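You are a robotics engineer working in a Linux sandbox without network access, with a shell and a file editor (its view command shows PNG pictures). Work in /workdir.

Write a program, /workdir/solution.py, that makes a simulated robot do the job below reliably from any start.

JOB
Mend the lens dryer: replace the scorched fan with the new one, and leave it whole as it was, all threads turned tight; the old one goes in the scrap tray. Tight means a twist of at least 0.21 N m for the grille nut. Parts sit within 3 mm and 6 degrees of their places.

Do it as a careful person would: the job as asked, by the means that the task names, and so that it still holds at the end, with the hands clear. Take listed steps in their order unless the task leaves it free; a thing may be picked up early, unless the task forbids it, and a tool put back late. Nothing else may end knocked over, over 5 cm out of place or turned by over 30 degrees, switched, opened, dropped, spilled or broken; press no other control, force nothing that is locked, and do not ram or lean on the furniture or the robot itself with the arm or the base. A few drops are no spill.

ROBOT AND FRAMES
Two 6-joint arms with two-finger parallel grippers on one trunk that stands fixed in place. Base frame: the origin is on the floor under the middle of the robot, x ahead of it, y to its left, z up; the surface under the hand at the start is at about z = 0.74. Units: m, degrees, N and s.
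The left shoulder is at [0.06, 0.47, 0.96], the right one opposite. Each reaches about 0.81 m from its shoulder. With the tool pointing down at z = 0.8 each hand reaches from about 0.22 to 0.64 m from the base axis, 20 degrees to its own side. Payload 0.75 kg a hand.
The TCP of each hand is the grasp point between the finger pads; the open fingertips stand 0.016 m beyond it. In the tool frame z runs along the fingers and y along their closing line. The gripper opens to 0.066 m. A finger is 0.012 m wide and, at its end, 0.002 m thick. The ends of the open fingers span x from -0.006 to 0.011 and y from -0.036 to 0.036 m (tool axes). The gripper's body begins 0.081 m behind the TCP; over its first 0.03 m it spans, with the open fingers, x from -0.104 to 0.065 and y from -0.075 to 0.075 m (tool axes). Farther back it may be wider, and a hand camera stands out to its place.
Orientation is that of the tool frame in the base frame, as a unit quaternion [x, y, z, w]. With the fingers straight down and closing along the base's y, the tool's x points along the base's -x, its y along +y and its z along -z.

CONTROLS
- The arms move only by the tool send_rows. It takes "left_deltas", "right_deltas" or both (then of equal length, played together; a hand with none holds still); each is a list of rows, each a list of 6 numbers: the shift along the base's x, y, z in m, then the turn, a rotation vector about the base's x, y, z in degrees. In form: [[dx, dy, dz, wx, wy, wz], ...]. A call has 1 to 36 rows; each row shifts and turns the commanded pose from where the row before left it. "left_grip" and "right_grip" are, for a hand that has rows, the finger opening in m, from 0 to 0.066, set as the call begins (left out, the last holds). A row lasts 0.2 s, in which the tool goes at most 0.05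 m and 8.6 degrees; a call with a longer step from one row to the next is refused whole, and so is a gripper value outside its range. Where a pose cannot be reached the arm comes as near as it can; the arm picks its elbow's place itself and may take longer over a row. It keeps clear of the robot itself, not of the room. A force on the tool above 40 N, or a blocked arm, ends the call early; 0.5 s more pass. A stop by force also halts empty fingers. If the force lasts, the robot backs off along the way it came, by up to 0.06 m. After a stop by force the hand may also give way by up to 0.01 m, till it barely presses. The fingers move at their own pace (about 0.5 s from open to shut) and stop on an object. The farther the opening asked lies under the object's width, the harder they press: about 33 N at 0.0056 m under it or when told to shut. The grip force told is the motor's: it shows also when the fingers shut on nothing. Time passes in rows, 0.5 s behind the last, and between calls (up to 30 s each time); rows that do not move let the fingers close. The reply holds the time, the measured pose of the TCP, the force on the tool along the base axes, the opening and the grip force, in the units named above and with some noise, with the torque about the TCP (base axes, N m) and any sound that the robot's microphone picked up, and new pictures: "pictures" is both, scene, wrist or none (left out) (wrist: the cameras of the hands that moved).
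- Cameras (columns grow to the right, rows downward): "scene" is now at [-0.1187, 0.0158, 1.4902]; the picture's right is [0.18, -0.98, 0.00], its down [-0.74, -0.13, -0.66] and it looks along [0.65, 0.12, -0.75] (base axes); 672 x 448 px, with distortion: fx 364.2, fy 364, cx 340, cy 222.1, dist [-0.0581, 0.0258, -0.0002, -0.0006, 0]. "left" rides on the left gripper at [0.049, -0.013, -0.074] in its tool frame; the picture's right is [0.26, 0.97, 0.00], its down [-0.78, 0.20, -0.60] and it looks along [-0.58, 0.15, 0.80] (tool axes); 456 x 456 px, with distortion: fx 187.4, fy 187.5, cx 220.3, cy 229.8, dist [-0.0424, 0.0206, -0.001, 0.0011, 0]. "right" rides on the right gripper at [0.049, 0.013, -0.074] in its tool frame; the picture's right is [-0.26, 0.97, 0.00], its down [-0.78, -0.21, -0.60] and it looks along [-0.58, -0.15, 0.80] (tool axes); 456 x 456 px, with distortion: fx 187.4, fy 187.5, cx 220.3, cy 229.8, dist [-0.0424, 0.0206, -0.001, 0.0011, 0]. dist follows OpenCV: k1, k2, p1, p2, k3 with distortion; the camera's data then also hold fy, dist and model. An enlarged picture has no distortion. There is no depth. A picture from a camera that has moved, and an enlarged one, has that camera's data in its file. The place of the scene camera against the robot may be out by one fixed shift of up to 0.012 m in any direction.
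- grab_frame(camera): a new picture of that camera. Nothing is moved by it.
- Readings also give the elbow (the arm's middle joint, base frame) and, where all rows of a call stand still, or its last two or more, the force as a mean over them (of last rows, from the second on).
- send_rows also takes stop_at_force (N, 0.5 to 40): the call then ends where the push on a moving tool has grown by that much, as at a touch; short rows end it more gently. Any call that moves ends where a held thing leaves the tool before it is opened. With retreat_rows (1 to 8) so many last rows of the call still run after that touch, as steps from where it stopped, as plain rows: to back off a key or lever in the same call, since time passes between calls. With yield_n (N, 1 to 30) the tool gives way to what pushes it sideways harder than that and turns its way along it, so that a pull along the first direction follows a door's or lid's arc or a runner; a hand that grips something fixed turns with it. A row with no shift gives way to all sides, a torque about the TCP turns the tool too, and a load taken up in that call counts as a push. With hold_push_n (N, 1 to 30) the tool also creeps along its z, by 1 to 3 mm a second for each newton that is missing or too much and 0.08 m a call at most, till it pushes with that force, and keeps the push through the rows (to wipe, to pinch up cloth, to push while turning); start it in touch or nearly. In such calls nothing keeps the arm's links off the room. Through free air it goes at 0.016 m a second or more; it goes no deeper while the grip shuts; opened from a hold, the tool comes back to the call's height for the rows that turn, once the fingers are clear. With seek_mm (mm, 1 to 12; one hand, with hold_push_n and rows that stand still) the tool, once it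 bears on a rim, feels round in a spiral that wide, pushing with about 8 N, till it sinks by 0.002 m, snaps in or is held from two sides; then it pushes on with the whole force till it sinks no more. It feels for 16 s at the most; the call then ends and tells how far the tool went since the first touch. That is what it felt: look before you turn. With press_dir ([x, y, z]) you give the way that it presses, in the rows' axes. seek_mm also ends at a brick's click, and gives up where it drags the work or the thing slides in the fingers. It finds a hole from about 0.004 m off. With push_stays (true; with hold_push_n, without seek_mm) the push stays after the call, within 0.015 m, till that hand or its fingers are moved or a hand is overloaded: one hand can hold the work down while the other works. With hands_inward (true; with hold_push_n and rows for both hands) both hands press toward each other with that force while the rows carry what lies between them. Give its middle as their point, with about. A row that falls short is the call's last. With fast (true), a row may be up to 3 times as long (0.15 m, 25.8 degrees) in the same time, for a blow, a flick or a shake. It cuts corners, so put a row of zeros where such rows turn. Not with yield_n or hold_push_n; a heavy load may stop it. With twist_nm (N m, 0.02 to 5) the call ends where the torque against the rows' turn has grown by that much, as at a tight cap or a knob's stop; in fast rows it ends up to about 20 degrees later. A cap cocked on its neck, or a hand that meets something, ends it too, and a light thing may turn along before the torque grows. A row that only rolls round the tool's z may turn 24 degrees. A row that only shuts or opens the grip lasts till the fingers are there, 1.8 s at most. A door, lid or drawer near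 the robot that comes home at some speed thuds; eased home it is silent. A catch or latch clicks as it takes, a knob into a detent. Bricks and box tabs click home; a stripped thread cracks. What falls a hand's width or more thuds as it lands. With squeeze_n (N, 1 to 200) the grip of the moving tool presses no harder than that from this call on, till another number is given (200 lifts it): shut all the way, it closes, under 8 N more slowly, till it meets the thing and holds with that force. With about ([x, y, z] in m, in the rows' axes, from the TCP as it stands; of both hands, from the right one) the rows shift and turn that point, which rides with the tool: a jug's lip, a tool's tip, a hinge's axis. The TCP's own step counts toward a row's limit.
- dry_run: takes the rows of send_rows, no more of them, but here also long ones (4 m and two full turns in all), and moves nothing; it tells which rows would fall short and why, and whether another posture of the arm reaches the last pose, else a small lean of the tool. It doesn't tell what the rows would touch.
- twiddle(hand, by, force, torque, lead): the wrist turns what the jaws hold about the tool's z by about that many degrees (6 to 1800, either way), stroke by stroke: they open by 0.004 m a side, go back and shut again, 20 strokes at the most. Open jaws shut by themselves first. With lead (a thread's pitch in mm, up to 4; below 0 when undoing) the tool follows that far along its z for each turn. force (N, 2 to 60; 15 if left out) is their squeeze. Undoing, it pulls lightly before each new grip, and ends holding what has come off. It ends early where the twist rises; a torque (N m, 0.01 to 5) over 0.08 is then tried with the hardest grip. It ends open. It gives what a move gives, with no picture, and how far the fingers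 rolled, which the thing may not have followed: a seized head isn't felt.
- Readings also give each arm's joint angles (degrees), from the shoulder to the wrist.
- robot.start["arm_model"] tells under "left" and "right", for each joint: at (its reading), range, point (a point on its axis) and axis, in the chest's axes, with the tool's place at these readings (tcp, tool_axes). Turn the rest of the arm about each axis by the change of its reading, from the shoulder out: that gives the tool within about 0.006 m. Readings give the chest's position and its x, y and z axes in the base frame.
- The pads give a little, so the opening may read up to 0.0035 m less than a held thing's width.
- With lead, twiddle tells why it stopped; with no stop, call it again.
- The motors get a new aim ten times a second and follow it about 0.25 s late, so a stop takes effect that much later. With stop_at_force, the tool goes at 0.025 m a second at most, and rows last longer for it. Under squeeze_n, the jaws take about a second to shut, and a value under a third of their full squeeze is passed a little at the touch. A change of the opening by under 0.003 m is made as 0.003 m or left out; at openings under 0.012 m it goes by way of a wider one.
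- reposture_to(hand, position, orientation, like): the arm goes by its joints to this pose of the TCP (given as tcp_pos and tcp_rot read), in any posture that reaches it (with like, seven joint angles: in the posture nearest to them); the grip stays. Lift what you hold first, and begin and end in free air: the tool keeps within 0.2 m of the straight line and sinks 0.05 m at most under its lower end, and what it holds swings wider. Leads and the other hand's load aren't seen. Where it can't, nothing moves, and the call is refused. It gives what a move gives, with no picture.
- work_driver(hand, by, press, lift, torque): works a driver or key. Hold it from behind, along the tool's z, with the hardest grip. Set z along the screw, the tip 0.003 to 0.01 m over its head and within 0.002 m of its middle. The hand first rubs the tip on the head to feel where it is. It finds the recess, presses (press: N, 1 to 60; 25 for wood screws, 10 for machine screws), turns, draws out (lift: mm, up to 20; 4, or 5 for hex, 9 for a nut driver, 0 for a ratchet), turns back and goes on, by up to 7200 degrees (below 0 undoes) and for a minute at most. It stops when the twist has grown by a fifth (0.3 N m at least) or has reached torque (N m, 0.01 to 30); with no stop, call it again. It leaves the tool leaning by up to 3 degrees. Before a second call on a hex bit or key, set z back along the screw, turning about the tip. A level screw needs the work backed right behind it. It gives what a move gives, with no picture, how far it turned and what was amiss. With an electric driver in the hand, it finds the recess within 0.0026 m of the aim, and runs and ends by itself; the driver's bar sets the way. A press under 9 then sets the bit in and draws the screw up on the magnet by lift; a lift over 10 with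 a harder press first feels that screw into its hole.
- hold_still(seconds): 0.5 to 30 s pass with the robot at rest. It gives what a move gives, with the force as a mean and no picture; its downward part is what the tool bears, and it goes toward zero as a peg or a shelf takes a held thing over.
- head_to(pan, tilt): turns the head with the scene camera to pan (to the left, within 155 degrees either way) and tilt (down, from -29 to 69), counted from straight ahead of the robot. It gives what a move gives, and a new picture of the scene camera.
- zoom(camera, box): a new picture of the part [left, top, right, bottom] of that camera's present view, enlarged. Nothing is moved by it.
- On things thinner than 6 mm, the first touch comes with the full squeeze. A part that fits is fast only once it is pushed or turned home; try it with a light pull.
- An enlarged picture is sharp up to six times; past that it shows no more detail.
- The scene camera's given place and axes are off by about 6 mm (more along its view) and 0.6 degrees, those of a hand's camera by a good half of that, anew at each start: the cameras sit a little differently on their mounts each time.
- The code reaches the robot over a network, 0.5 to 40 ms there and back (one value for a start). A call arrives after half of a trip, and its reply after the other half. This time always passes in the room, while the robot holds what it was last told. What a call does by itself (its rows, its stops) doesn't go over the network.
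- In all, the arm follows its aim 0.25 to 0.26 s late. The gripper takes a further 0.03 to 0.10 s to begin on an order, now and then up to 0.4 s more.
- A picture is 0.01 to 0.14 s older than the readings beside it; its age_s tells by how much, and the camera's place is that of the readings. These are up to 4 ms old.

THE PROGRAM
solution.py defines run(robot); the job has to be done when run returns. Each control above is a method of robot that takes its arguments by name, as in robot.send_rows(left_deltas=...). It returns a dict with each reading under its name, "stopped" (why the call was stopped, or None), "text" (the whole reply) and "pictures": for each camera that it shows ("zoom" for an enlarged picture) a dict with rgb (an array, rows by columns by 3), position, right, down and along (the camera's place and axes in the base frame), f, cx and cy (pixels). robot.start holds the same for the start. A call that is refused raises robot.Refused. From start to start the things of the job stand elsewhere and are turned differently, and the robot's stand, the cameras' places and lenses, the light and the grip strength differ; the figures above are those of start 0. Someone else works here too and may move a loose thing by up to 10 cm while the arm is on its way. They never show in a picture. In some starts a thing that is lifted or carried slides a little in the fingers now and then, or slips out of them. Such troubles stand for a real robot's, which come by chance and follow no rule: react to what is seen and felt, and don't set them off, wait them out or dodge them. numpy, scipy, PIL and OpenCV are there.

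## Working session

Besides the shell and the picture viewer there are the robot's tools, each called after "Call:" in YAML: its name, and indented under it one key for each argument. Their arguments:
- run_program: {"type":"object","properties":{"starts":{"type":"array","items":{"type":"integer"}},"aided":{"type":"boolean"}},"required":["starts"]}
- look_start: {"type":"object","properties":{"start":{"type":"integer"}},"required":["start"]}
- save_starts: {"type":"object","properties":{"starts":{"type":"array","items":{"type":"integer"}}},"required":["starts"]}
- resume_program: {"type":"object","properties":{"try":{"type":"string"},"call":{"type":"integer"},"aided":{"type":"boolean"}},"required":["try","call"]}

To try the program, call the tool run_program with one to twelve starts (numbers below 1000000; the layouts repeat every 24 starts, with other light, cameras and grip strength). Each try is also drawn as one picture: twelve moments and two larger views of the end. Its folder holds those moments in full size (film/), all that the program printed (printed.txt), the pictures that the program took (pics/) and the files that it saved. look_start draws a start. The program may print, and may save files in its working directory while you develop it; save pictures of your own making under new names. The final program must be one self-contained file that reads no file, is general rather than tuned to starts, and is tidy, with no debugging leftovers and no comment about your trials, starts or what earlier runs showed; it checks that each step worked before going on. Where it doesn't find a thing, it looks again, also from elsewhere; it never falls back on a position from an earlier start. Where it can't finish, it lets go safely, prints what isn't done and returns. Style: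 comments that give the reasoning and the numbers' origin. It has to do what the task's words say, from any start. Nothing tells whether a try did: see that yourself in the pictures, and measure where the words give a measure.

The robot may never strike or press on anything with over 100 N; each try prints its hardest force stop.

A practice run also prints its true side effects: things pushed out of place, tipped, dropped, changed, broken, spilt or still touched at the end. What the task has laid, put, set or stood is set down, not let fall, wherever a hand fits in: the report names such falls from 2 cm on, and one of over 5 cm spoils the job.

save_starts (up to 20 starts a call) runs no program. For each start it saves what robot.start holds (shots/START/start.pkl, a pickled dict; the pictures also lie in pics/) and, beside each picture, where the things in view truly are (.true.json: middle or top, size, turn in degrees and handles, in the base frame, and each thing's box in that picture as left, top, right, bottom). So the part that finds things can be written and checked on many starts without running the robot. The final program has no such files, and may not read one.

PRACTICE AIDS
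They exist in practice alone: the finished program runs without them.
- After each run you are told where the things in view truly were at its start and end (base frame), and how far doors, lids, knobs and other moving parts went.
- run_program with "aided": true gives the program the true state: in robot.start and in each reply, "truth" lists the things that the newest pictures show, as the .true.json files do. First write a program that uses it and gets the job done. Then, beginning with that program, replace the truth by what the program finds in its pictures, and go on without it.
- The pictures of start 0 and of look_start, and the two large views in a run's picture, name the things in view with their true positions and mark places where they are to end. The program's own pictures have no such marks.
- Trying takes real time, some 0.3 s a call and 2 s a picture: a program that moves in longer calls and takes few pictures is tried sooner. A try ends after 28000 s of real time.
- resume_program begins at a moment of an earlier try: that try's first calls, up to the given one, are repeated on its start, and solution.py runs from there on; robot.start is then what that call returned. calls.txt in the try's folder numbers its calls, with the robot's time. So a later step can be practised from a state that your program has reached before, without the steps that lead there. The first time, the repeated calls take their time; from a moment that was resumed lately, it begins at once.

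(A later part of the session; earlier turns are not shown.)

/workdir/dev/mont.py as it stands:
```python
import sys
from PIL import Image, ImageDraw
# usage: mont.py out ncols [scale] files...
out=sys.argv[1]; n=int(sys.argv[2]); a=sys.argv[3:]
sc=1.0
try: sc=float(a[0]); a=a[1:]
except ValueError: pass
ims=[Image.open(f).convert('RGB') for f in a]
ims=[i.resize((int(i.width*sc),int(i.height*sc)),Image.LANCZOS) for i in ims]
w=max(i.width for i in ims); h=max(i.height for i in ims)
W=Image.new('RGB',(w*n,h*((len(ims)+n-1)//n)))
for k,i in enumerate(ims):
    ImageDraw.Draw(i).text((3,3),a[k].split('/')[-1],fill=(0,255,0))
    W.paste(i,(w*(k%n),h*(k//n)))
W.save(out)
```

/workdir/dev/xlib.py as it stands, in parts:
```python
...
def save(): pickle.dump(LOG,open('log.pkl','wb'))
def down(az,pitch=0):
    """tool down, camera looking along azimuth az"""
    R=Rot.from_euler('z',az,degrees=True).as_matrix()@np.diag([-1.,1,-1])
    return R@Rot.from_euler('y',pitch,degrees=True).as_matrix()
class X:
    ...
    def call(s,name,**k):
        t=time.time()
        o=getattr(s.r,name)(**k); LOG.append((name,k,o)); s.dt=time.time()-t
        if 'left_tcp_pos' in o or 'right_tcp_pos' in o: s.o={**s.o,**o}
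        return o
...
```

View /workdir/dev/m.png

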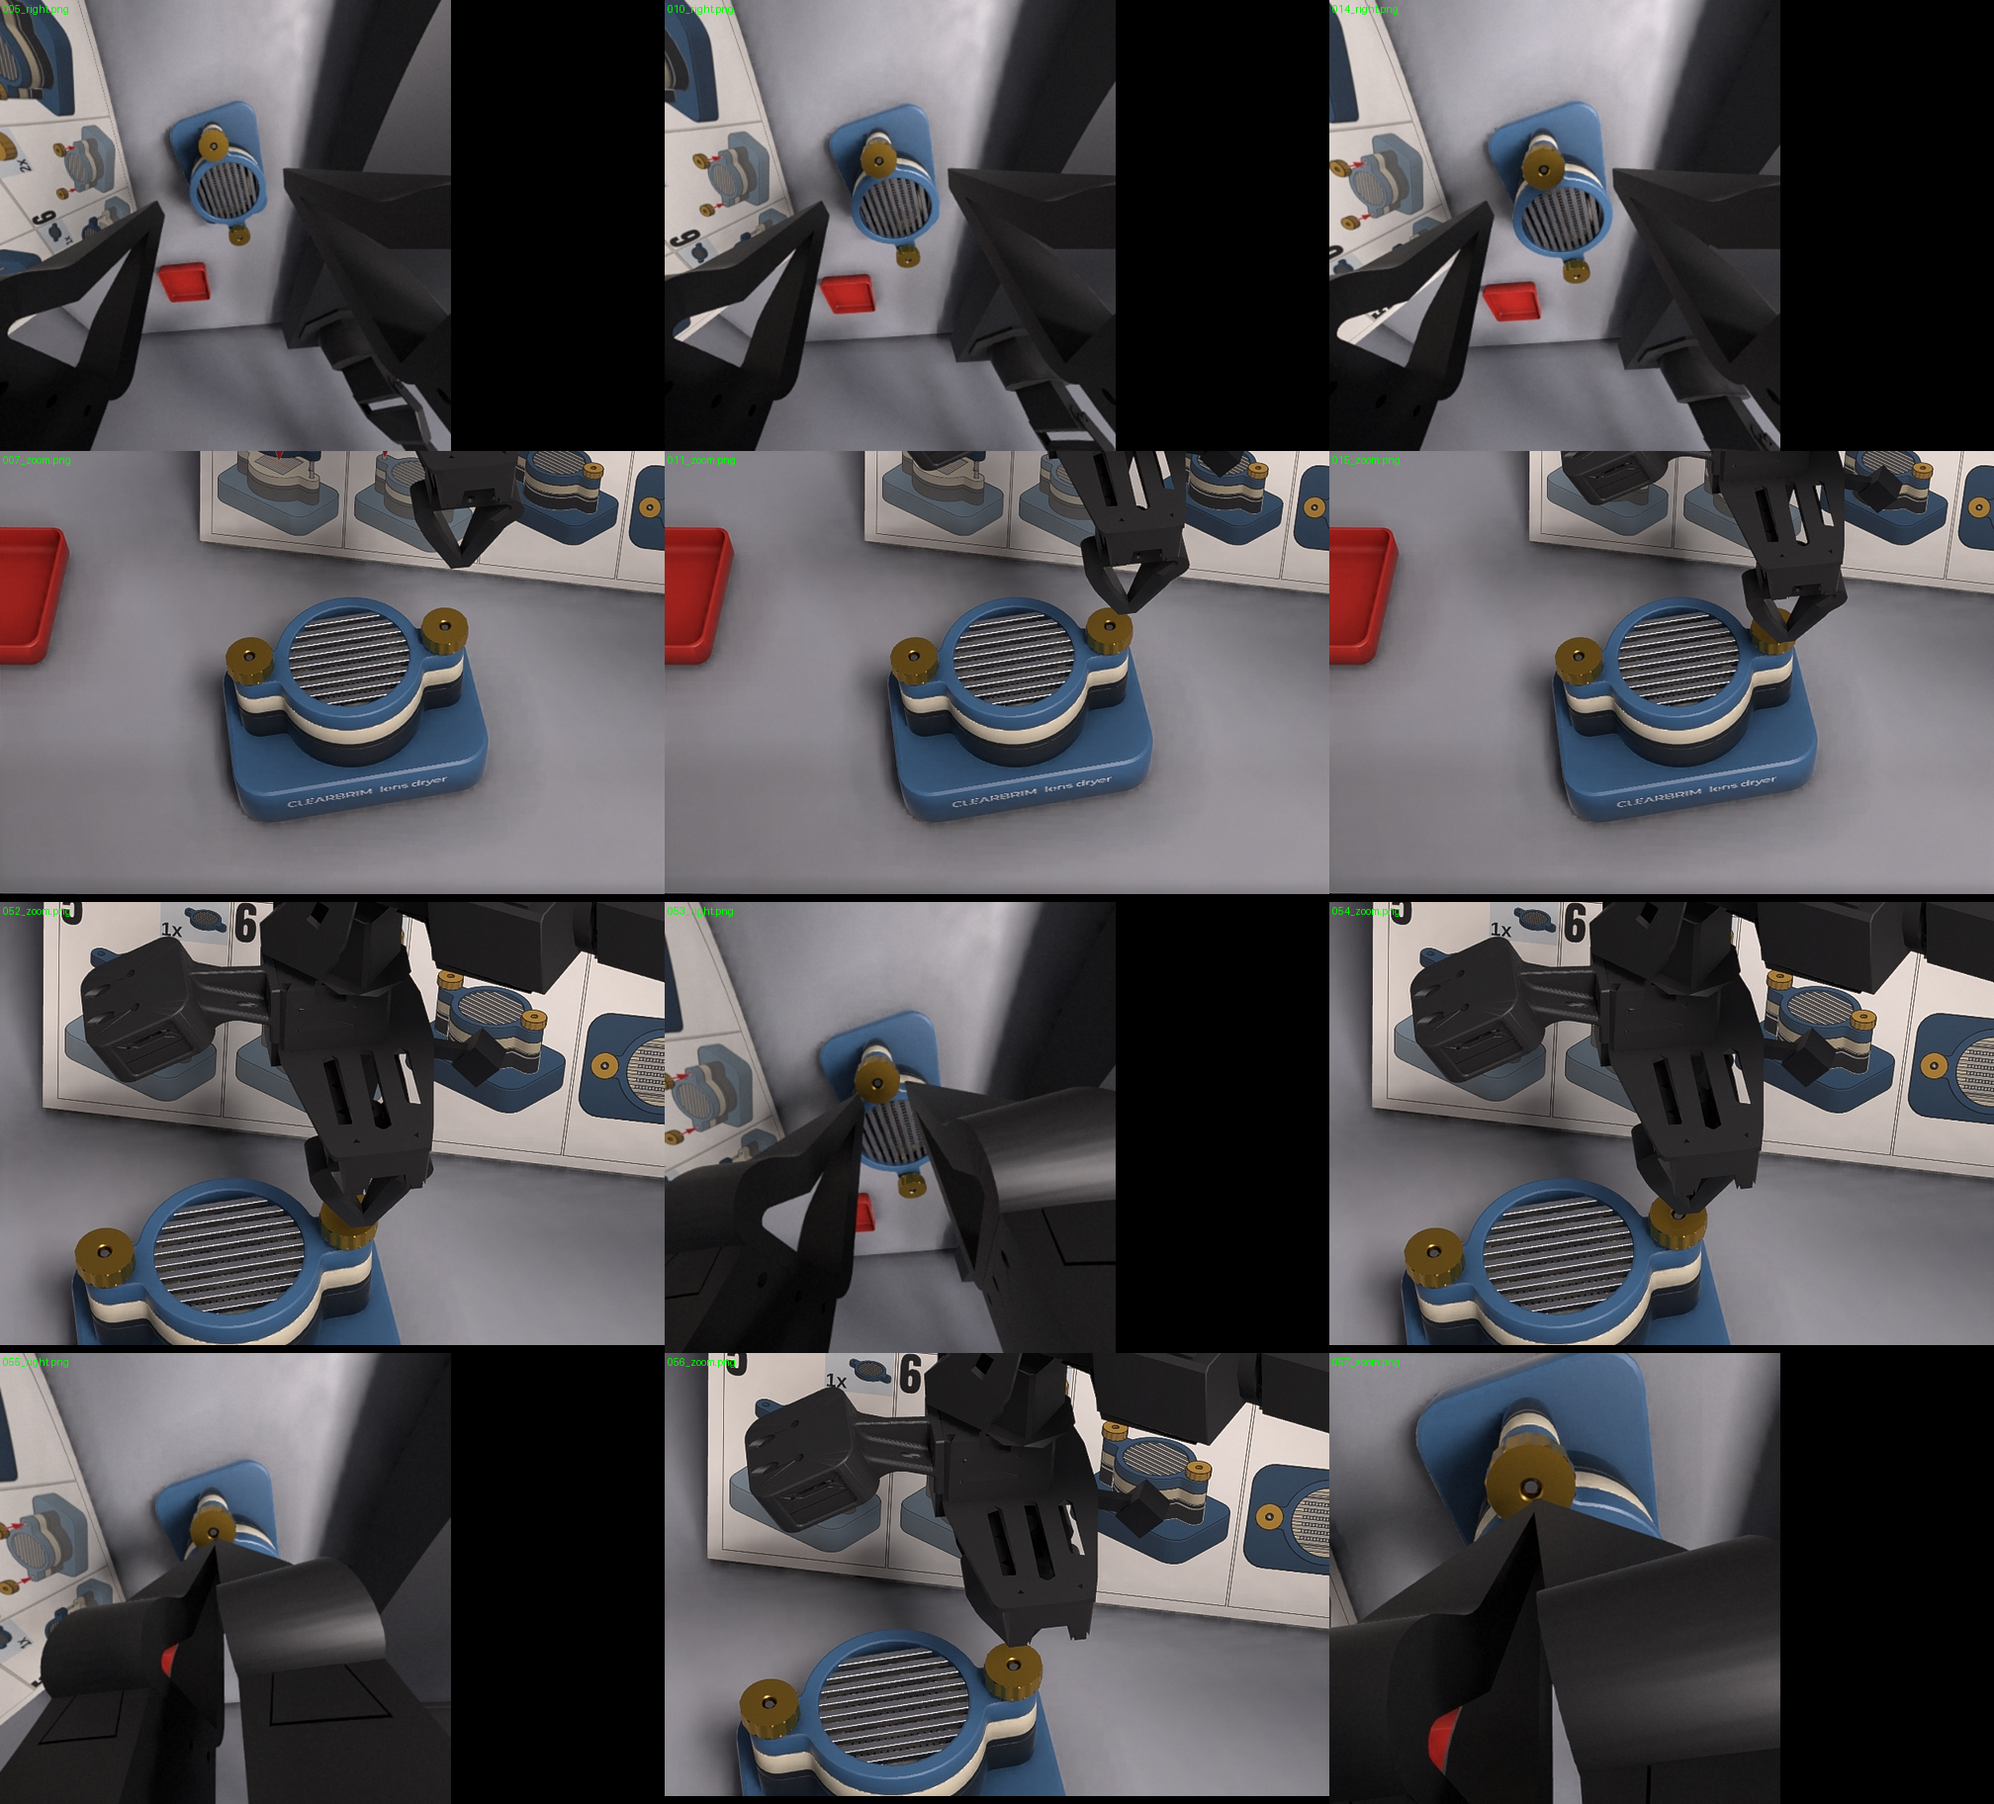

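```bash
cd /workdir; cat > dev/kin.py <<'E'
import numpy as np
from scipy.spatial.transform import Rotation as Rot
JI=[0,1,3,4,5,6]
def rot(v): return Rot.from_rotvec(v).as_matrix()
class Kin:
    def __init__(s,m,chest=(0,0,0.96)):
        s.at=np.radians(m['at'])[JI]; s.pt=np.array(m['point'])[JI]+chest
        a=np.array(m['axis'])[JI]; s.ax=a/np.linalg.norm(a,axis=1)[:,None]
        s.tcp=np.array(m['tcp'])+chest
        s.R=Rot.from_matrix(np.array(m['tool_axes']).T).as_matrix()
    def fk(s,q,jac=False):
        R=np.eye(3); t=np.zeros(3); A=[];P=[]
        for i in range(6):
            A.append(R@s.ax[i]); P.append(R@s.pt[i]+t)
            Ri=rot(s.ax[i]*(q[i]-s.at[i])); t=t+R@(s.pt[i]-Ri@s.pt[i]); R=R@Ri
        p=R@s.tcp+t
        if jac:
            A=np.array(A);P=np.array(P)
            return p,R@s.R,np.vstack([np.cross(A,p-P).T,A.T])
        return p,R@s.R
    def ik(s,p,R,q):
        q=np.array(q)
        for i in range(30):
            p0,R0,J=s.fk(q,True); e=np.r_[p-p0,Rot.from_matrix(R@R0.T).as_rotvec()]
            d=np.linalg.solve(J.T@J+1e-8*np.eye(6),J.T@e); q=q+d/max(1,np.abs(d).max()/0.3)
            if np.abs(e).max()<1e-7: break
        return q
    def meas(s,o,h):
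        q=np.radians(o[h+'_joint angles'])[JI]
        p0,R0,J=s.fk(q,True)
        e=np.r_[np.array(o[h+'_tcp_pos'])-p0,Rot.from_matrix(Rot.from_quat(o[h+'_tcp_rot']).as_matrix()@R0.T).as_rotvec()]
        W=np.diag([1/1.2e-4]*3+[1/1e-3]*3)
        A=np.vstack([W@J,np.eye(6)/np.radians(0.035)])
        return q+np.linalg.lstsq(A,np.r_[W@e,np.zeros(6)],rcond=None)[0],e
E
cat > dev/a1.py <<'E'
import pickle,sys
from kin import *
np.set_printoptions(precision=2,suppress=True,linewidth=200,sign=' ',floatmode='fixed')
L=pickle.load(open(sys.argv[1]+'/log.pkl','rb'))
h=sys.argv[2]
s=L[0][2]; K=Kin(s['arm_model'][h])
qc=K.at.copy(); p,R=K.fk(qc)
for n,k,o in L[1:]:
    if n!='send_rows' or h+'_deltas' not in k: continue
    for r in k[h+'_deltas']:
        p=p+r[:3]; R=rot(np.radians(r[3:]))@R; qc=K.ik(p,R,qc)
    q,e=K.meas(o,h); J=K.fk(q,True)[2]
    tau=J.T@np.r_[o[h+'_contact_force'],o[h+'_torque']]
    print('%.1f'%o['time'],np.degrees(q),np.degrees(qc-q),tau,e[:3]*1000)
E
cd dev; python3 a1.py ../runs/005_start13 right
```

```text
6.7 [ 57.43  46.69  33.29   1.69 101.99 -42.51] [ 0.85 -3.04  6.06 -1.64 -4.94 -0.27] [-0.26  1.29  2.77 -0.10  2.65  0.07] [-0.24  0.17  0.13]
7.4 [ 57.47  46.73  33.12   1.67 102.10 -42.61] [ 0.81 -3.09  6.23 -1.62 -5.05 -0.16] [-0.18  1.29  2.81 -0.07  2.67  0.06] [ 0.28 -0.27 -0.49]
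8.1 [ 58.29  44.88  39.32   0.18  96.84 -42.60] [ 0.86 -3.77  5.18 -1.78 -4.24 -0.02] [-0.33 -1.22 -3.27 -0.05 -3.05  0.07] [-0.03 -0.34  0.13]
9.1 [ 58.43  42.66  50.77  -0.28  86.59 -42.80] [ 0.75 -2.99  3.66 -1.49 -3.49  0.36] [-0.19 -0.57 -3.05 -0.01 -2.74  0.04] [-0.22  0.31  0.58]
9.9 [ 58.43  42.51  51.01  -0.28  86.41 -42.80] [ 0.75 -2.85  3.42 -1.49 -3.31  0.36] [ 0.19 -0.85 -3.35  0.16 -2.87  0.04] [-0.35  0.15 -0.19]
10.6 [ 58.44  42.54  50.92  -0.28  86.61 -42.80] [ 0.65 -2.47  2.72 -1.25 -3.04  0.43] [-0.54  1.67  1.21 -0.14  0.25  0.04] [-0.49  0.12 -0.51]
11.6 [ 58.40  42.47  54.36   0.07  81.78 -42.81] [ 0.59 -1.16  2.76 -1.39 -2.98  0.64] [ 0.30 -1.11 -1.26  0.05 -0.61 -0.02] [ 0.29  0.24  0.49]
12.3 [ 58.40  42.49  54.40   0.07  81.71 -42.81] [ 0.59 -1.17  2.72 -1.39 -2.91  0.64] [ 0.29 -0.97 -1.22  0.07 -0.61 -0.00] [ 0.10 -0.06  0.19]
13.0 [ 58.42  43.23  54.74   0.11  81.53 -42.81] [ 0.49 -0.62  2.38 -1.46 -2.62  0.75] [ 0.08 -0.46  0.30  0.05  0.48 -0.02] [-0.33 -0.18 -0.55]
13.8 [ 58.41  43.41  54.70   0.12  81.69 -42.81] [ 0.41 -0.66  2.17 -1.47 -2.68  0.66] [-0.04 -0.77  0.29  0.01  0.68  0.02] [-0.15  0.11 -0.13]
14.6 [ 58.39  43.78  54.64   0.10  81.86 -42.82] [ 0.34 -0.90  1.99 -1.45 -2.74  0.57] [ 0.17  0.69  2.82  0.09  2.32 -0.03] [-0.14 -0.46  0.07]
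15.3 [ 58.39  43.78  54.61   0.10  81.91 -42.80] [ 0.25 -0.76  1.77 -1.44 -2.67  0.46] [ 0.11  0.92  2.36  0.07  1.78  0.04] [ 0.04 -0.17  0.17]
16.0 [ 58.38  43.90  54.41   0.10  82.00 -42.80] [ 0.17 -0.75  1.72 -1.44 -2.65  0.37] [ 0.17  1.12  2.85  0.13  2.13  0.08] [ 0.14 -0.19 -0.11]
16.8 [ 58.32  44.18  53.81   0.12  82.31 -42.89] [ 0.14 -0.89  2.06 -1.45 -2.85  0.37] [ 0.61  0.53  2.33  0.28  1.97  0.11] [-0.37  0.04  0.15]
17.5 [ 58.28  44.14  53.87   0.10  82.19 -42.90] [ 0.26 -0.99  2.26 -1.44 -2.84  0.47] [ 0.37  0.28  0.33  0.18  0.21  0.09] [ 0.27  0.11  0.77]
18.2 [ 58.29  44.15  53.88   0.10  82.11 -42.90] [ 0.35 -1.13  2.50 -1.44 -2.87  0.56] [-0.05 -0.64 -0.61  0.02 -0.22  0.02] [ 0.19  0.01  0.67]
19.0 [ 58.28  44.15  53.89   0.09  82.01 -42.90] [ 0.45 -1.27  2.74 -1.44 -2.88  0.66] [ 0.13 -0.93 -1.25  0.08 -0.67  0.01] [ 0.20 -0.09  0.57]
19.7 [ 58.28  44.16  53.90   0.10  82.03 -42.90] [ 0.54 -1.41  2.97 -1.44 -3.02  0.75] [-0.08 -1.32 -1.67 -0.05 -0.90  0.02] [ 0.10 -0.19  0.47]
20.5 [ 58.28  44.15  54.35   0.08  81.88 -42.90] [ 0.63 -1.54  2.76 -1.43 -2.97  0.84] [-0.19 -0.94 -1.71 -0.03 -1.12 -0.03] [ 0.43  0.22  0.76]
21.2 [ 58.28  44.15  54.38   0.08  81.82 -42.90] [ 0.68 -1.31  2.33 -1.43 -2.72  0.89] [-0.37  0.16 -0.24 -0.16 -0.32 -0.07] [ 0.25 -0.07  0.66]
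21.9 [ 58.28  44.15  54.38   0.11  81.92 -42.90] [ 0.74 -1.09  1.92 -1.46 -2.64  0.95] [-0.12  0.33  1.40 -0.04  1.13 -0.03] [ 0.23 -0.08  0.66]
22.7 [ 58.30  44.18  54.20   0.08  82.11 -42.90] [ 0.78 -0.90  1.68 -1.43 -2.64  0.99] [-0.57  1.45  2.76 -0.24  1.85 -0.06] [ 0.05 -0.11  0.22]
23.4 [ 58.36  44.24  53.71   0.10  82.39 -42.90] [ 0.77 -0.73  1.76 -1.45 -2.73  1.04] [ 0.11  0.77  2.90  0.02  2.39 -0.06] [ 0.41 -0.22 -0.47]
24.2 [ 58.37  44.69  52.88   0.10  82.70 -42.90] [ 0.81 -0.95  2.17 -1.45 -2.85  1.09] [-0.03  1.25  3.08 -0.06  2.34 -0.11] [ 0.41  0.02  0.28]
24.9 [ 58.37  44.70  52.87   0.10  82.57 -42.89] [ 0.75 -1.19  2.60 -1.45 -2.91  1.04] [-0.25 -0.75 -0.71 -0.12 -0.26 -0.09] [ 0.42  0.12  0.18]
25.6 [ 58.38  44.69  52.95   0.10  82.46 -42.89] [ 0.70 -1.41  2.93 -1.45 -2.99  0.99] [-0.14 -1.08 -1.56 -0.08 -0.92 -0.04] [ 0.46  0.28  0.30]
26.4 [ 58.40  44.70  53.41   0.08  82.30 -42.89] [ 0.62 -1.64  2.89 -1.44 -3.02  0.93] [-0.26 -0.78 -1.74 -0.09 -1.25 -0.01] [-0.02 -0.08 -0.03]
27.1 [ 58.37  44.69  54.11   0.11  81.91 -42.90] [ 0.60 -1.85  2.60 -1.47 -2.82  0.89] [ 0.10 -0.58 -2.14  0.00 -1.72 -0.01] [ 0.21 -0.23  0.09]
27.9 [ 58.36  44.69  54.11   0.11  81.92 -42.90] [ 0.55 -2.07  3.00 -1.46 -3.01  0.84] [-0.35 -0.88 -1.83 -0.12 -1.32 -0.07] [ 0.21 -0.33  0.09]
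28.6 [ 58.37  44.66  54.18   0.11  81.90 -42.90] [ 0.54 -2.09  2.82 -1.46 -2.83  0.84] [-0.16 -0.44 -2.15 -0.05 -1.83 -0.03] [ 0.33 -0.06  0.50]
29.4 [ 58.38  44.66  54.16   0.10  82.17 -42.89] [ 0.53 -2.13  2.73 -1.45 -2.95  0.83] [ 0.10  0.37 -0.59  0.03 -0.80 -0.02] [ 0.38  0.23  0.58]
30.1 [ 58.38  44.63  54.20   0.10  82.28 -42.89] [ 0.53 -2.14  2.58 -1.45 -2.90  0.82] [-0.25  0.46 -0.30 -0.05 -0.57 -0.00] [ 0.20  0.01 -0.28]
30.8 [ 58.37  44.62  54.21   0.10  82.40 -42.82] [ 0.54 -2.18  2.45 -1.44 -2.87  0.75] [ 0.40  0.15 -1.19  0.13 -1.27 -0.04] [ 0.28 -0.19 -0.28]
31.6 [ 58.37  44.61  54.20   0.10  82.41 -42.82] [ 0.54 -2.21  2.33 -1.44 -2.72  0.75] [-0.03  0.36 -0.99 -0.02 -1.21 -0.05] [ 0.28 -0.19 -0.08]
32.3 [ 58.37  44.60  54.20   0.09  82.40 -42.82] [ 0.54 -2.15  2.45 -1.44 -2.86  0.75] [-0.28  0.64 -0.88 -0.14 -1.24 -0.03] [ 0.28 -0.19  0.02]
33.0 [ 58.37  44.59  54.20   0.09  82.30 -42.82] [ 0.54 -2.10  2.57 -1.44 -2.92  0.75] [-0.07 -0.29 -2.03 -0.04 -1.79 -0.03] [ 0.30 -0.19  0.12]
33.8 [ 58.38  44.58  54.21   0.09  82.21 -42.82] [ 0.53 -2.05  2.68 -1.43 -2.99  0.76] [-0.11 -0.13 -1.42  0.00 -1.26  0.02] [ 0.21 -0.28  0.13]
34.5 [ 58.38  44.58  54.17   0.11  82.08 -42.82] [ 0.53 -2.01  2.83 -1.46 -3.02  0.76] [-0.37 -0.60 -1.60 -0.08 -1.19  0.01] [ 0.33  0.12  0.34]
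35.3 [ 58.39  44.57  54.42   0.09  81.84 -42.82] [ 0.52 -1.95  2.69 -1.44 -2.94  0.76] [-0.16 -1.19 -2.35 -0.04 -1.59  0.00] [-0.07 -0.34  0.28]
36.2 [ 58.38  44.53  54.45   0.11  81.91 -42.82] [ 0.53 -1.92  2.67 -1.46 -3.01  0.76] [-0.19  0.06 -0.74 -0.04 -0.81  0.01] [-0.05 -0.45 -0.58]
37.2 [ 58.38  44.53  54.42   0.09  82.00 -42.82] [ 0.53 -1.91  2.70 -1.44 -3.10  0.76] [-0.18 -0.57 -1.01 -0.03 -0.71 -0.01] [ 0.13 -0.26 -0.39]
38.1 [ 58.40  44.49  54.50   0.12  81.70 -42.82] [ 0.51 -1.87  2.62 -1.47 -2.80  0.76] [-0.37 -0.90 -2.39 -0.20 -1.80 -0.02] [ 0.01  0.02  0.14]
```

```bash
cd /workdir; python3 -c "
from PIL import Image
a=Image.open('runs/004_start13/pics/005_zoom.png').crop((150,30,590,410)).resize((1320,1140),Image.BICUBIC)
b=Image.open('runs/005_start13/pics/014_right.png').crop((150,95,300,295)).resize((855,1140),Image.BICUBIC)
W=Image.new('RGB',(2175,1140)); W.paste(a,(0,0)); W.paste(b,(1320,0)); W.save('dev/m.png')
"
```

```text
(no output)
```

View /workdir/dev/m.png

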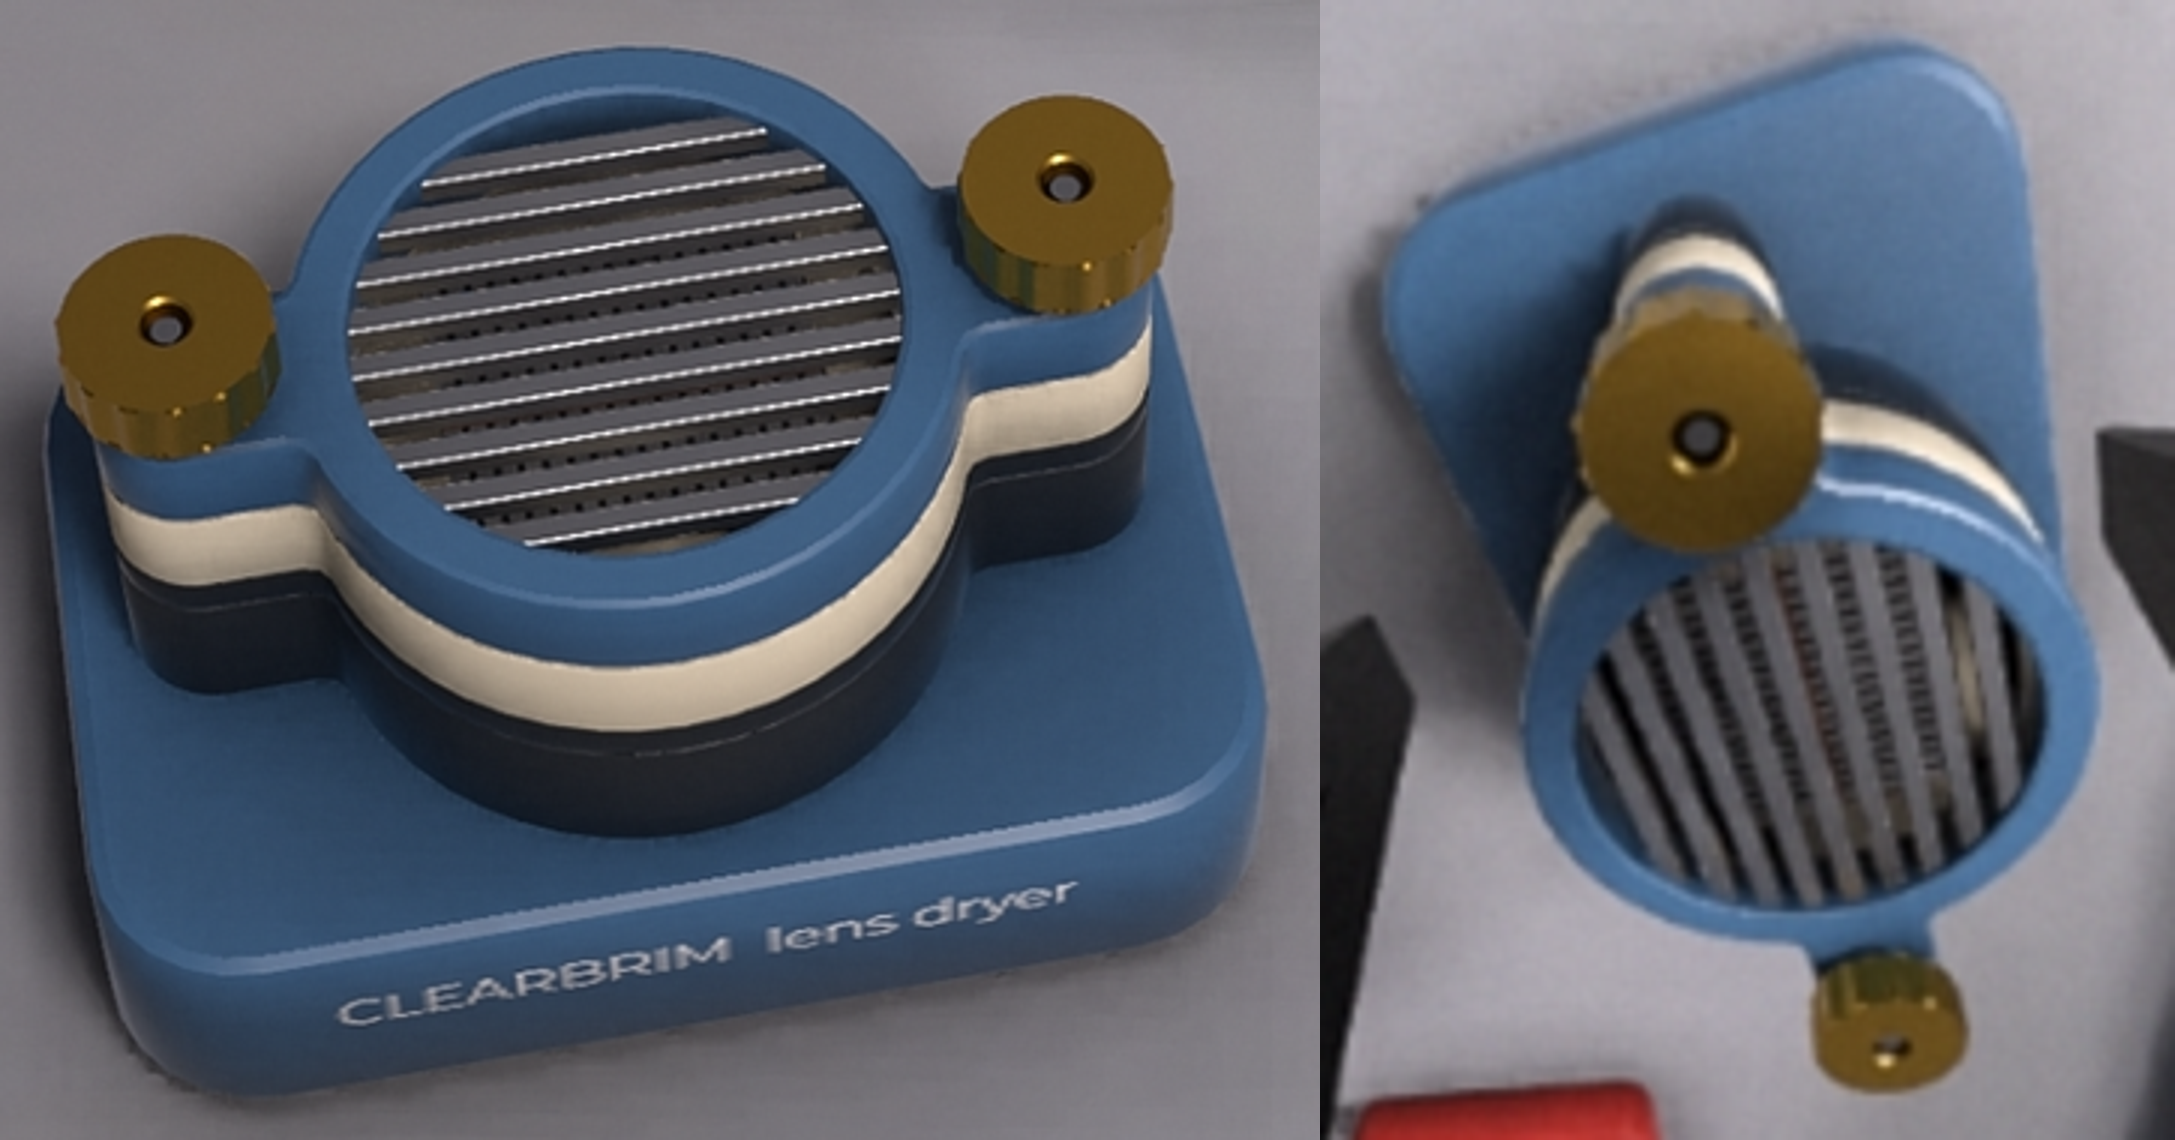

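```bash
cd /workdir; cat > dev/e2.py <<'E'
def run(robot):
    x=X(robot); s=robot.start
    B=[t for t in s['truth'] if t['name']=='dryer base'][0]
    c=np.array(B['centre']); yaw=B['yaw']; ax=np.array([np.cos(np.radians(yaw)),np.sin(np.radians(yaw)),0])
    K={h:Kin(s['arm_model'][h]) for h in ('left','right')}
    Q={h:K[h].at.copy() for h in K}
    def qrows(h,qs,**k):
        rows=[]
        for q in qs:
            p0,R0=K[h].fk(Q[h]); p,R=K[h].fk(q); Q[h]=q
            rows.append([float(v) for v in np.r_[p-p0,Rot.from_matrix(R@R0.T).as_rotvec(degrees=True)]])
        k[h+'_deltas']=rows
        o=x.call('send_rows',**k)
        print(h,o['time'],np.degrees(Q[h]),np.degrees(Q[h]-K[h].meas(o,h)[0]),[l for l in o['text'].split('\n') if not l.startswith(('left','right','time','chest','head'))])
        return o
    def go(h,p,R,n,**k):
        q=K[h].ik(np.array(p),R,Q[h]); q0=Q[h]
        return qrows(h,[q0+(q-q0)*(1-np.cos(np.pi*i/n))/2 for i in range(1,n+1)],**k)
    for h,sg in (('left',1),('right',-1)):
        go(h,[0.33,0.3*sg,0.9],down(-20*sg,30),20)
        for g in (0.066,0.045,0.029,0.018,0.066):
            qrows(h,[Q[h]],pictures='wrist',**{h+'_grip':g})
            x.call('zoom',camera=h,box=[140,110,310,280])
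    go('left',[0.3,0.35,1.0],down(-30),10)
    n=c+ax*0.06; n[2]=0.853
    go('right',n+[0,0,0.06],down(yaw+180),20)
    q0=Q['right']
    per=np.array([40,32,24,28,20,36]); amp=np.radians([1.5,1.3,1.3,2.5,2.5,2.5])
    for i in range(70):
        ph=(i/per+0.25)%1
        qrows('right',[q0+amp*(1-4*np.abs(ph-0.5))])
        x.call('zoom',camera='right',box=[110,85,338,313])
    save()
E
cat dev/kin.py dev/xlib.py dev/e2.py > solution.py
```

```text
(no output)
```

Call:
run_program:
  starts: [5,23]
  aided: true

```text
start 5: the program ran to its end; ended at 76 s after 164 calls; force stops 0; side effects: none; picture: runs/006_start5/film.png
truly, at the start (base frame, m): dryer base middle [0.34, 0.012, 0.795], turned -79.0 degrees; new fan middle [0.401, -0.159, 0.752], turned 111.0 degrees; fan shroud middle [0.34, 0.012, 0.794], turned -79.0 degrees; heater plate middle [0.34, 0.012, 0.815], turned -79.0 degrees; top grille middle [0.34, 0.012, 0.83], turned -79.0 degrees; grille nut middle [0.328, 0.071, 0.845], turned -79.0 degrees; grille nut middle [0.352, -0.047, 0.845], turned -79.0 degrees; scrap top [0.497, 0.39, 0.744], turned -90.0 degrees; leaflet middle [0.65, 0.039, 0.873], turned -99.0 degrees; scrap tray middle [0.497, 0.39, 0.752], turned -90.0 degrees
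truly, at the end (base frame, m): dryer base middle [0.34, 0.012, 0.795], turned -79.0 degrees; new fan middle [0.401, -0.159, 0.752], turned 111.0 degrees; fan shroud middle [0.34, 0.012, 0.794], turned -79.0 degrees; heater plate middle [0.34, 0.012, 0.815], turned -79.0 degrees; top grille middle [0.34, 0.012, 0.83], turned -79.0 degrees; grille nut middle [0.328, 0.071, 0.845], turned -79.0 degrees; grille nut middle [0.352, -0.047, 0.845], turned -79.0 degrees; scrap top [0.497, 0.39, 0.744], turned -90.0 degrees; leaflet middle [0.65, 0.039, 0.873], turned -99.0 degrees; scrap tray middle [0.497, 0.39, 0.752], turned -90.0 degrees
truly, parts that move: yellow show sunglasses left temple turns from 88 (shut) to 0 (open) degrees: -0 at the start, -0 to -0 on the way, -0 at the end
  34.5657  66.9923  -2.5269  79.0289 -44.2094] [ 0.9799 -1.8119  1.608  -1.8435 -2.4571  0.7871] []
right 62.5 [ 56.9414  34.4032  67.209   -2.1697  78.5289 -44.4871] [ 0.8437 -1.8103  1.6326 -1.3982 -2.3597  0.7081] []
right 63.2 [ 56.7914  34.2407  67.4257  -1.8126  78.0289 -44.7649] [ 0.6903 -1.9862  1.8422 -1.3135 -2.8504  0.6517] []
right 63.9 [ 56.6414  34.0782  67.6423  -1.4555  77.5289 -45.0427] [ 0.5214 -1.9373  1.9397 -1.2619 -2.4776  0.6455] []
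right 64.6 [ 56.4914  33.9157  67.859   -1.0983  77.0289 -45.3205] [ 0.3632 -2.058   2.0394 -1.2732 -2.6997  0.5009] []
right 65.5 [ 56.3414  33.7532  68.0757  -0.7412  76.5289 -45.5983] [ 0.2583 -2.1183  2.0776 -1.3433 -2.6915  0.521 ] []
right 66.2 [ 56.1914  33.5907  67.859   -0.384   76.0289 -45.876 ] [ 0.3363 -1.9677  1.6779 -1.5896 -2.4826  0.7272] []
right 66.9 [ 56.0414  33.4282  67.6423  -0.0269  76.5289 -46.1538] [ 0.2191 -1.674   1.3526 -1.3259 -1.9704  0.5352] []
right 67.6 [ 55.8914  33.5907  67.4257   0.3303  77.0289 -46.4316] [ 0.321  -1.4939  1.2567 -1.3804 -2.63    0.6788] []
right 68.4 [ 55.7414  33.7532  67.209    0.6874  77.5289 -46.7094] [ 0.2101 -1.3122  1.0318 -1.0982 -2.0642  0.3714] []
right 69.1 [ 55.5914  33.9157  66.9923   1.0445  78.0289 -46.9871] [ 0.3106 -1.1402  0.8895 -1.4565 -2.0873  0.6028] []
right 69.8 [ 55.4414  34.0782  66.7757   1.4017  78.5289 -47.2649] [ 0.3445 -1.0377  0.7557 -1.4909 -2.0689  0.5368] []
right 70.5 [ 55.2914  34.2407  66.559    1.7588  79.0289 -47.5427] [ 0.3859 -0.8244  0.5866 -1.4513 -1.8823  0.5655] []
right 71.2 [ 55.1414  34.4032  66.3423   2.116   79.5289 -47.8205] [ 0.3483 -0.6545  0.854  -1.3069 -2.0769  0.4654] []
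right 72.0 [ 54.9914  34.5657  66.1257   2.4731  80.0289 -48.0983] [ 0.1991 -0.6373  1.4452 -1.1251 -2.6562  0.2048] []
right 72.7 [ 54.8414  34.7282  65.909    2.116   80.5289 -47.8205] [ 0.4505 -0.4773  1.1979 -1.4031 -2.1745  0.7833] []
right 73.4 [ 54.6914  34.8907  65.6923   1.7588  81.0289 -47.5427] [ 0.4792 -0.4533  1.0617 -1.6296 -2.362   0.9827] []
right 74.1 [ 54.5414  35.0532  65.4757   1.4017  80.5289 -47.2649] [ 0.5091 -0.5533  1.2539 -1.7187 -2.7767  1.2303] []
right 74.8 [ 54.3914  35.2157  65.6923   1.0445  80.0289 -46.9871] [ 0.4882 -0.3737  1.4528 -1.8885 -2.3934  1.2847] []
right 75.6 [ 54.2414  35.3782  65.909    0.6874  79.5289 -46.7094] [ 0.4532 -0.4275  1.6952 -1.8843 -2.6743  1.2015] []
right 76.3 [ 54.0914  35.5407  66.1257   0.3303  79.0289 -46.4316] [ 0.4736 -0.3016  1.7062 -1.8598 -2.4885  1.2804] []

start 23: the program ran to its end; ended at 81 s after 164 calls; force stops 0; side effects: none; picture: runs/006_start23/film.png
truly, at the start (base frame, m): dryer base middle [0.366, -0.024, 0.795], turned -70.0 degrees; new fan middle [0.5, -0.299, 0.752], turned -39.0 degrees; fan shroud middle [0.366, -0.024, 0.794], turned -70.0 degrees; heater plate middle [0.366, -0.024, 0.815], turned -70.0 degrees; top grille middle [0.366, -0.024, 0.83], turned -70.0 degrees; grille nut middle [0.345, 0.032, 0.845], turned -70.0 degrees; grille nut middle [0.387, -0.08, 0.845], turned -70.0 degrees; scrap top [0.547, 0.34, 0.744], turned -90.0 degrees; scrap tray middle [0.547, 0.34, 0.752], turned -90.0 degrees; leaflet middle [0.737, -0.027, 0.873], turned -85.0 degrees
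truly, at the end (base frame, m): dryer base middle [0.366, -0.024, 0.795], turned -70.0 degrees; new fan middle [0.5, -0.299, 0.752], turned -39.0 degrees; fan shroud middle [0.366, -0.024, 0.794], turned -70.0 degrees; heater plate middle [0.366, -0.024, 0.815], turned -70.0 degrees; top grille middle [0.366, -0.024, 0.83], turned -70.0 degrees; grille nut middle [0.345, 0.032, 0.845], turned -70.0 degrees; grille nut middle [0.387, -0.08, 0.845], turned -70.0 degrees; scrap top [0.547, 0.34, 0.744], turned -90.0 degrees; leaflet middle [0.737, -0.027, 0.873], turned -85.0 degrees; scrap tray middle [0.547, 0.34, 0.752], turned -90.0 degrees
truly, parts that move: yellow show sunglasses left temple turns from 88 (shut) to 0 (open) degrees: -0 at the start, -0 to -0 on the way, -0 at the end
  33.3881  69.0513  -2.5433  78.1435 -58.595 ] [ 0.9955 -1.8803  1.9782 -1.7615 -2.638   0.8899] []
right 65.9 [ 51.5455  33.2256  69.268   -2.1861  77.6435 -58.8727] [ 0.9737 -2.0534  1.8856 -1.4683 -2.4697  0.9231] []
right 66.7 [ 51.3955  33.0631  69.4846  -1.829   77.1435 -59.1505] [ 0.7236 -2.1527  1.8713 -1.1929 -2.5769  0.7374] []
right 67.5 [ 51.2455  32.9006  69.7013  -1.4718  76.6435 -59.4283] [ 0.5748 -2.1464  1.8659 -1.2947 -2.3589  0.7728] []
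right 68.3 [ 51.0955  32.7381  69.918   -1.1147  76.1435 -59.7061] [ 0.4239 -2.2481  2.0011 -1.0863 -2.5802  0.5026] []
right 69.0 [ 50.9455  32.5756  70.1346  -0.7575  75.6435 -59.9838] [ 0.2752 -2.1223  1.8438 -1.2381 -2.3513  0.4184] []
right 70.0 [ 50.7955  32.4131  69.918   -0.4004  75.1435 -60.2616] [ 0.2684 -2.1865  1.6093 -1.4173 -2.764   0.4554] []
right 70.8 [ 50.6455  32.2506  69.7013  -0.0433  75.6435 -60.5394] [ 0.1438 -2.1856  1.3919 -1.1373 -2.4427  0.3513] []
right 71.6 [ 50.4955  32.4131  69.4846   0.3139  76.1435 -60.8172] [ 0.3232 -1.8687  1.1691 -1.2803 -2.4789  0.5795] []
right 72.3 [ 50.3455  32.5756  69.268    0.671   76.6435 -61.095 ] [ 0.18   -1.692   0.9835 -1.0153 -2.0554  0.4246] []
right 73.1 [ 50.1955  32.7381  69.0513   1.0282  77.1435 -61.3727] [ 0.0787 -1.5341  1.0734 -0.8758 -2.4485  0.2221] []
right 73.9 [ 50.0455  32.9006  68.8346   1.3853  77.6435 -61.6505] [ 0.2062 -1.3897  0.9321 -1.0428 -2.1664  0.3376] []
right 74.7 [ 49.8955  33.0631  68.618    1.7425  78.1435 -61.9283] [ 0.1387 -1.1998  0.9616 -0.8524 -2.3353  0.2745] []
right 75.4 [ 49.7455  33.2256  68.4013   2.0996  78.6435 -62.2061] [ 0.2499 -1.0326  1.3138 -1.0132 -2.7556  0.4006] []
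right 76.2 [ 49.5955  33.3881  68.1846   2.4567  79.1435 -62.4838] [ 0.2822 -0.9011  1.1675 -1.1443 -2.5697  0.4104] []
right 77.0 [ 49.4455  33.5506  67.968    2.0996  79.6435 -62.2061] [ 0.3928 -0.7462  0.9705 -1.5777 -2.2656  0.7897] []
right 77.8 [ 49.2955  33.7131  67.7513   1.7425  80.1435 -61.9283] [ 0.3526 -0.589   0.943  -1.5587 -2.2689  1.0748] []
right 78.5 [ 49.1455  33.8756  67.5346   1.3853  79.6435 -61.6505] [ 0.3139 -0.6848  1.1333 -1.5331 -2.6752  0.8642] []
right 79.3 [ 48.9955  34.0381  67.7513   1.0282  79.1435 -61.3727] [ 0.2771 -0.5805  1.3593 -1.4958 -2.5528  1.1153] []
right 80.1 [ 48.8455  34.2006  67.968    0.671   78.6435 -61.095 ] [ 0.1191 -0.6753  1.6137 -1.2428 -2.536   0.7914] []
right 80.9 [ 48.6955  34.3631  68.1846   0.3139  78.1435 -60.8172] [ 0.2254 -0.6043  1.8147 -1.3503 -2.3476  0.7993] []
```

```bash
cd /workdir; ls runs; head -16 runs/006*/printed.txt; d=$(ls -d runs/006*)/pics; python3 dev/mont.py dev/m.png 4 $(ls $d/*right.png | sed -n 2,5p) $(ls $d/*zoom.png | sed -n 6,9p) $(ls $d/*left.png | sed -n 2,5p) $(ls $d/*zoom.png | sed -n 1,4p)
```

```text
003_start0
004_start13
005_start13
006_start23
006_start5
==> runs/006_start23/printed.txt <==
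left 4.6 [ 29.2976  19.688  100.2005   4.641   89.8396   8.0106] [ 0.2627  1.1093 -0.4272 -0.5906 -0.1982  0.0164] []
left 5.3 [ 29.2976  19.688  100.2005   4.641   89.8396   8.0106] [ 0.2576  1.1022 -0.4387 -0.5932 -0.1953  0.0157] []
left 6.3 [ 29.2976  19.688  100.2005   4.641   89.8396   8.0106] [ 0.2759  1.0929 -0.5722 -0.5922  0.0533 -0.0073] []
left 7.2 [ 29.2976  19.688  100.2005   4.641   89.8396   8.0106] [ 0.2729  1.0797 -0.6044 -0.6789  0.0294  0.2124] []
left 8.2 [ 29.2976  19.688  100.2005   4.641   89.8396   8.0106] [ 0.2694  0.9879 -0.575  -0.4839 -0.0348  0.1971] []
left 9.4 [ 29.2976  19.688  100.2005   4.641   89.8396   8.0106] [ 0.2736  0.9977 -0.6623 -0.4816  0.1333  0.2   ] []
right 14.0 [ 29.2912  19.7037 100.1691   4.6363  89.8527   8.0086] [ 0.2096  0.0244  0.1046 -0.7349 -0.4607 -0.0835] []
right 14.8 [ 29.2912  19.7037 100.1691   4.6363  89.8527   8.0086] [ 0.2103  0.024   0.1085 -0.7234 -0.4312 -0.0847] []
right 15.7 [ 29.2912  19.7037 100.1691   4.6363  89.8527   8.0086] [ 0.25    0.0273  0.1017 -0.7492 -0.5374 -0.0741] []
right 16.7 [ 29.2912  19.7037 100.1691   4.6363  89.8527   8.0086] [ 0.2862  0.0828  0.0635 -0.8621 -0.5217  0.1981] []
right 17.7 [ 29.2912  19.7037 100.1691   4.6363  89.8527   8.0086] [ 0.2674  0.1047  0.0037 -0.6688 -0.3459  0.1775] []
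right 18.9 [ 29.2912  19.7037 100.1691   4.6363  89.8527   8.0086] [ 0.2692  0.1011 -0.013  -0.6771 -0.4483  0.1797] []
left 21.5 [ 26.5701 -15.8144 118.3618  -0.0016  77.5076  -3.4722] [ 0.6572 -0.2259  0.7784 -1.0983 -0.9972  1.0226] []
right 26.0 [ 50.0455  33.5506  68.8346  -0.0433  77.6435 -59.9838] [ 0.8523 -0.9539  1.5222 -1.4332 -2.7671  0.3222] []
right 26.8 [ 50.0455  33.5506  68.8346  -0.0433  77.6435 -59.9838] [ 0.8526 -0.9578  1.5534 -1.4333 -2.8299  0.3221] []
right 27.6 [ 50.1955  33.7131  69.0513   0.3139  78.1435 -59.7061] [ 0.843  -0.7665  1.5476 -1.2032 -2.0795  0.5896] []

==> runs/006_start5/printed.txt <==
left 4.5 [ 29.2931  19.6999 100.1811   4.6375  89.8498   8.0076] [ 0.0697  1.0042 -0.2258 -0.3868 -0.0451  0.1165] []
left 5.2 [ 29.2931  19.6999 100.1811   4.6375  89.8498   8.0076] [ 0.0958  1.0051 -0.2783 -0.3606 -0.047   0.1901] []
left 6.2 [ 29.2931  19.6999 100.1811   4.6375  89.8498   8.0076] [ 0.3123  1.0173 -0.3886 -0.5482 -0.0462  0.2014] []
left 7.1 [ 29.2931  19.6999 100.1811   4.6375  89.8498   8.0076] [ 0.2396  0.9847 -0.3807 -0.2579 -0.0086  0.1973] []
left 8.0 [ 29.2931  19.6999 100.1811   4.6375  89.8498   8.0076] [ 0.2689  0.9765 -0.4008 -0.2779 -0.0435  0.3139] []
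left 9.2 [ 29.2931  19.6999 100.1811   4.6375  89.8498   8.0076] [ 0.2767  0.922  -0.434  -0.3583 -0.0576  0.2882] []
right 13.7 [ 29.2948  19.6897 100.1744   4.6445  89.855    8.0068] [ 0.1124  0.031  -0.0059 -0.5339 -0.4645 -0.0914] []
right 14.6 [ 29.2948  19.6897 100.1744   4.6445  89.855    8.0068] [ 0.1154  0.0722 -0.0414 -0.5299 -0.4553 -0.0908] []
right 15.6 [ 29.2948  19.6897 100.1744   4.6445  89.855    8.0068] [ 0.2853  0.0866 -0.0517 -0.7673 -0.5822  0.3013] []
right 16.5 [ 29.2948  19.6897 100.1744   4.6445  89.855    8.0068] [ 0.2861  0.0961 -0.0453 -0.7562 -0.5595  0.2999] []
right 17.2 [ 29.2948  19.6897 100.1744   4.6445  89.855    8.0068] [ 0.319   0.1006 -0.0531 -0.7861 -0.5562  0.2862] []
right 18.3 [ 29.2948  19.6897 100.1744   4.6445  89.855    8.0068] [ 0.3204  0.1221 -0.0915 -0.7879 -0.5325  0.287 ] []
left 20.9 [ 26.564  -15.8042 118.3476  -0.0035  77.5143  -3.477 ] [ 0.4719 -0.2989  0.74   -0.8988 -0.9854  0.6369] []
right 25.4 [ 55.4414  34.7282  66.7757  -0.0269  78.5289 -45.5983] [ 0.8069 -0.2568  0.7951 -1.6189 -2.4675  0.4949] []
right 26.1 [ 55.4414  34.7282  66.7757  -0.0269  78.5289 -45.5983] [ 0.8019 -0.2781  0.855  -1.6205 -2.4943  0.4933] []
right 26.8 [ 55.5914  34.8907  66.9923   0.3303  79.0289 -45.3205] [ 0.719  -0.2191  1.0678 -1.345  -2.2005  0.7992] []
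```

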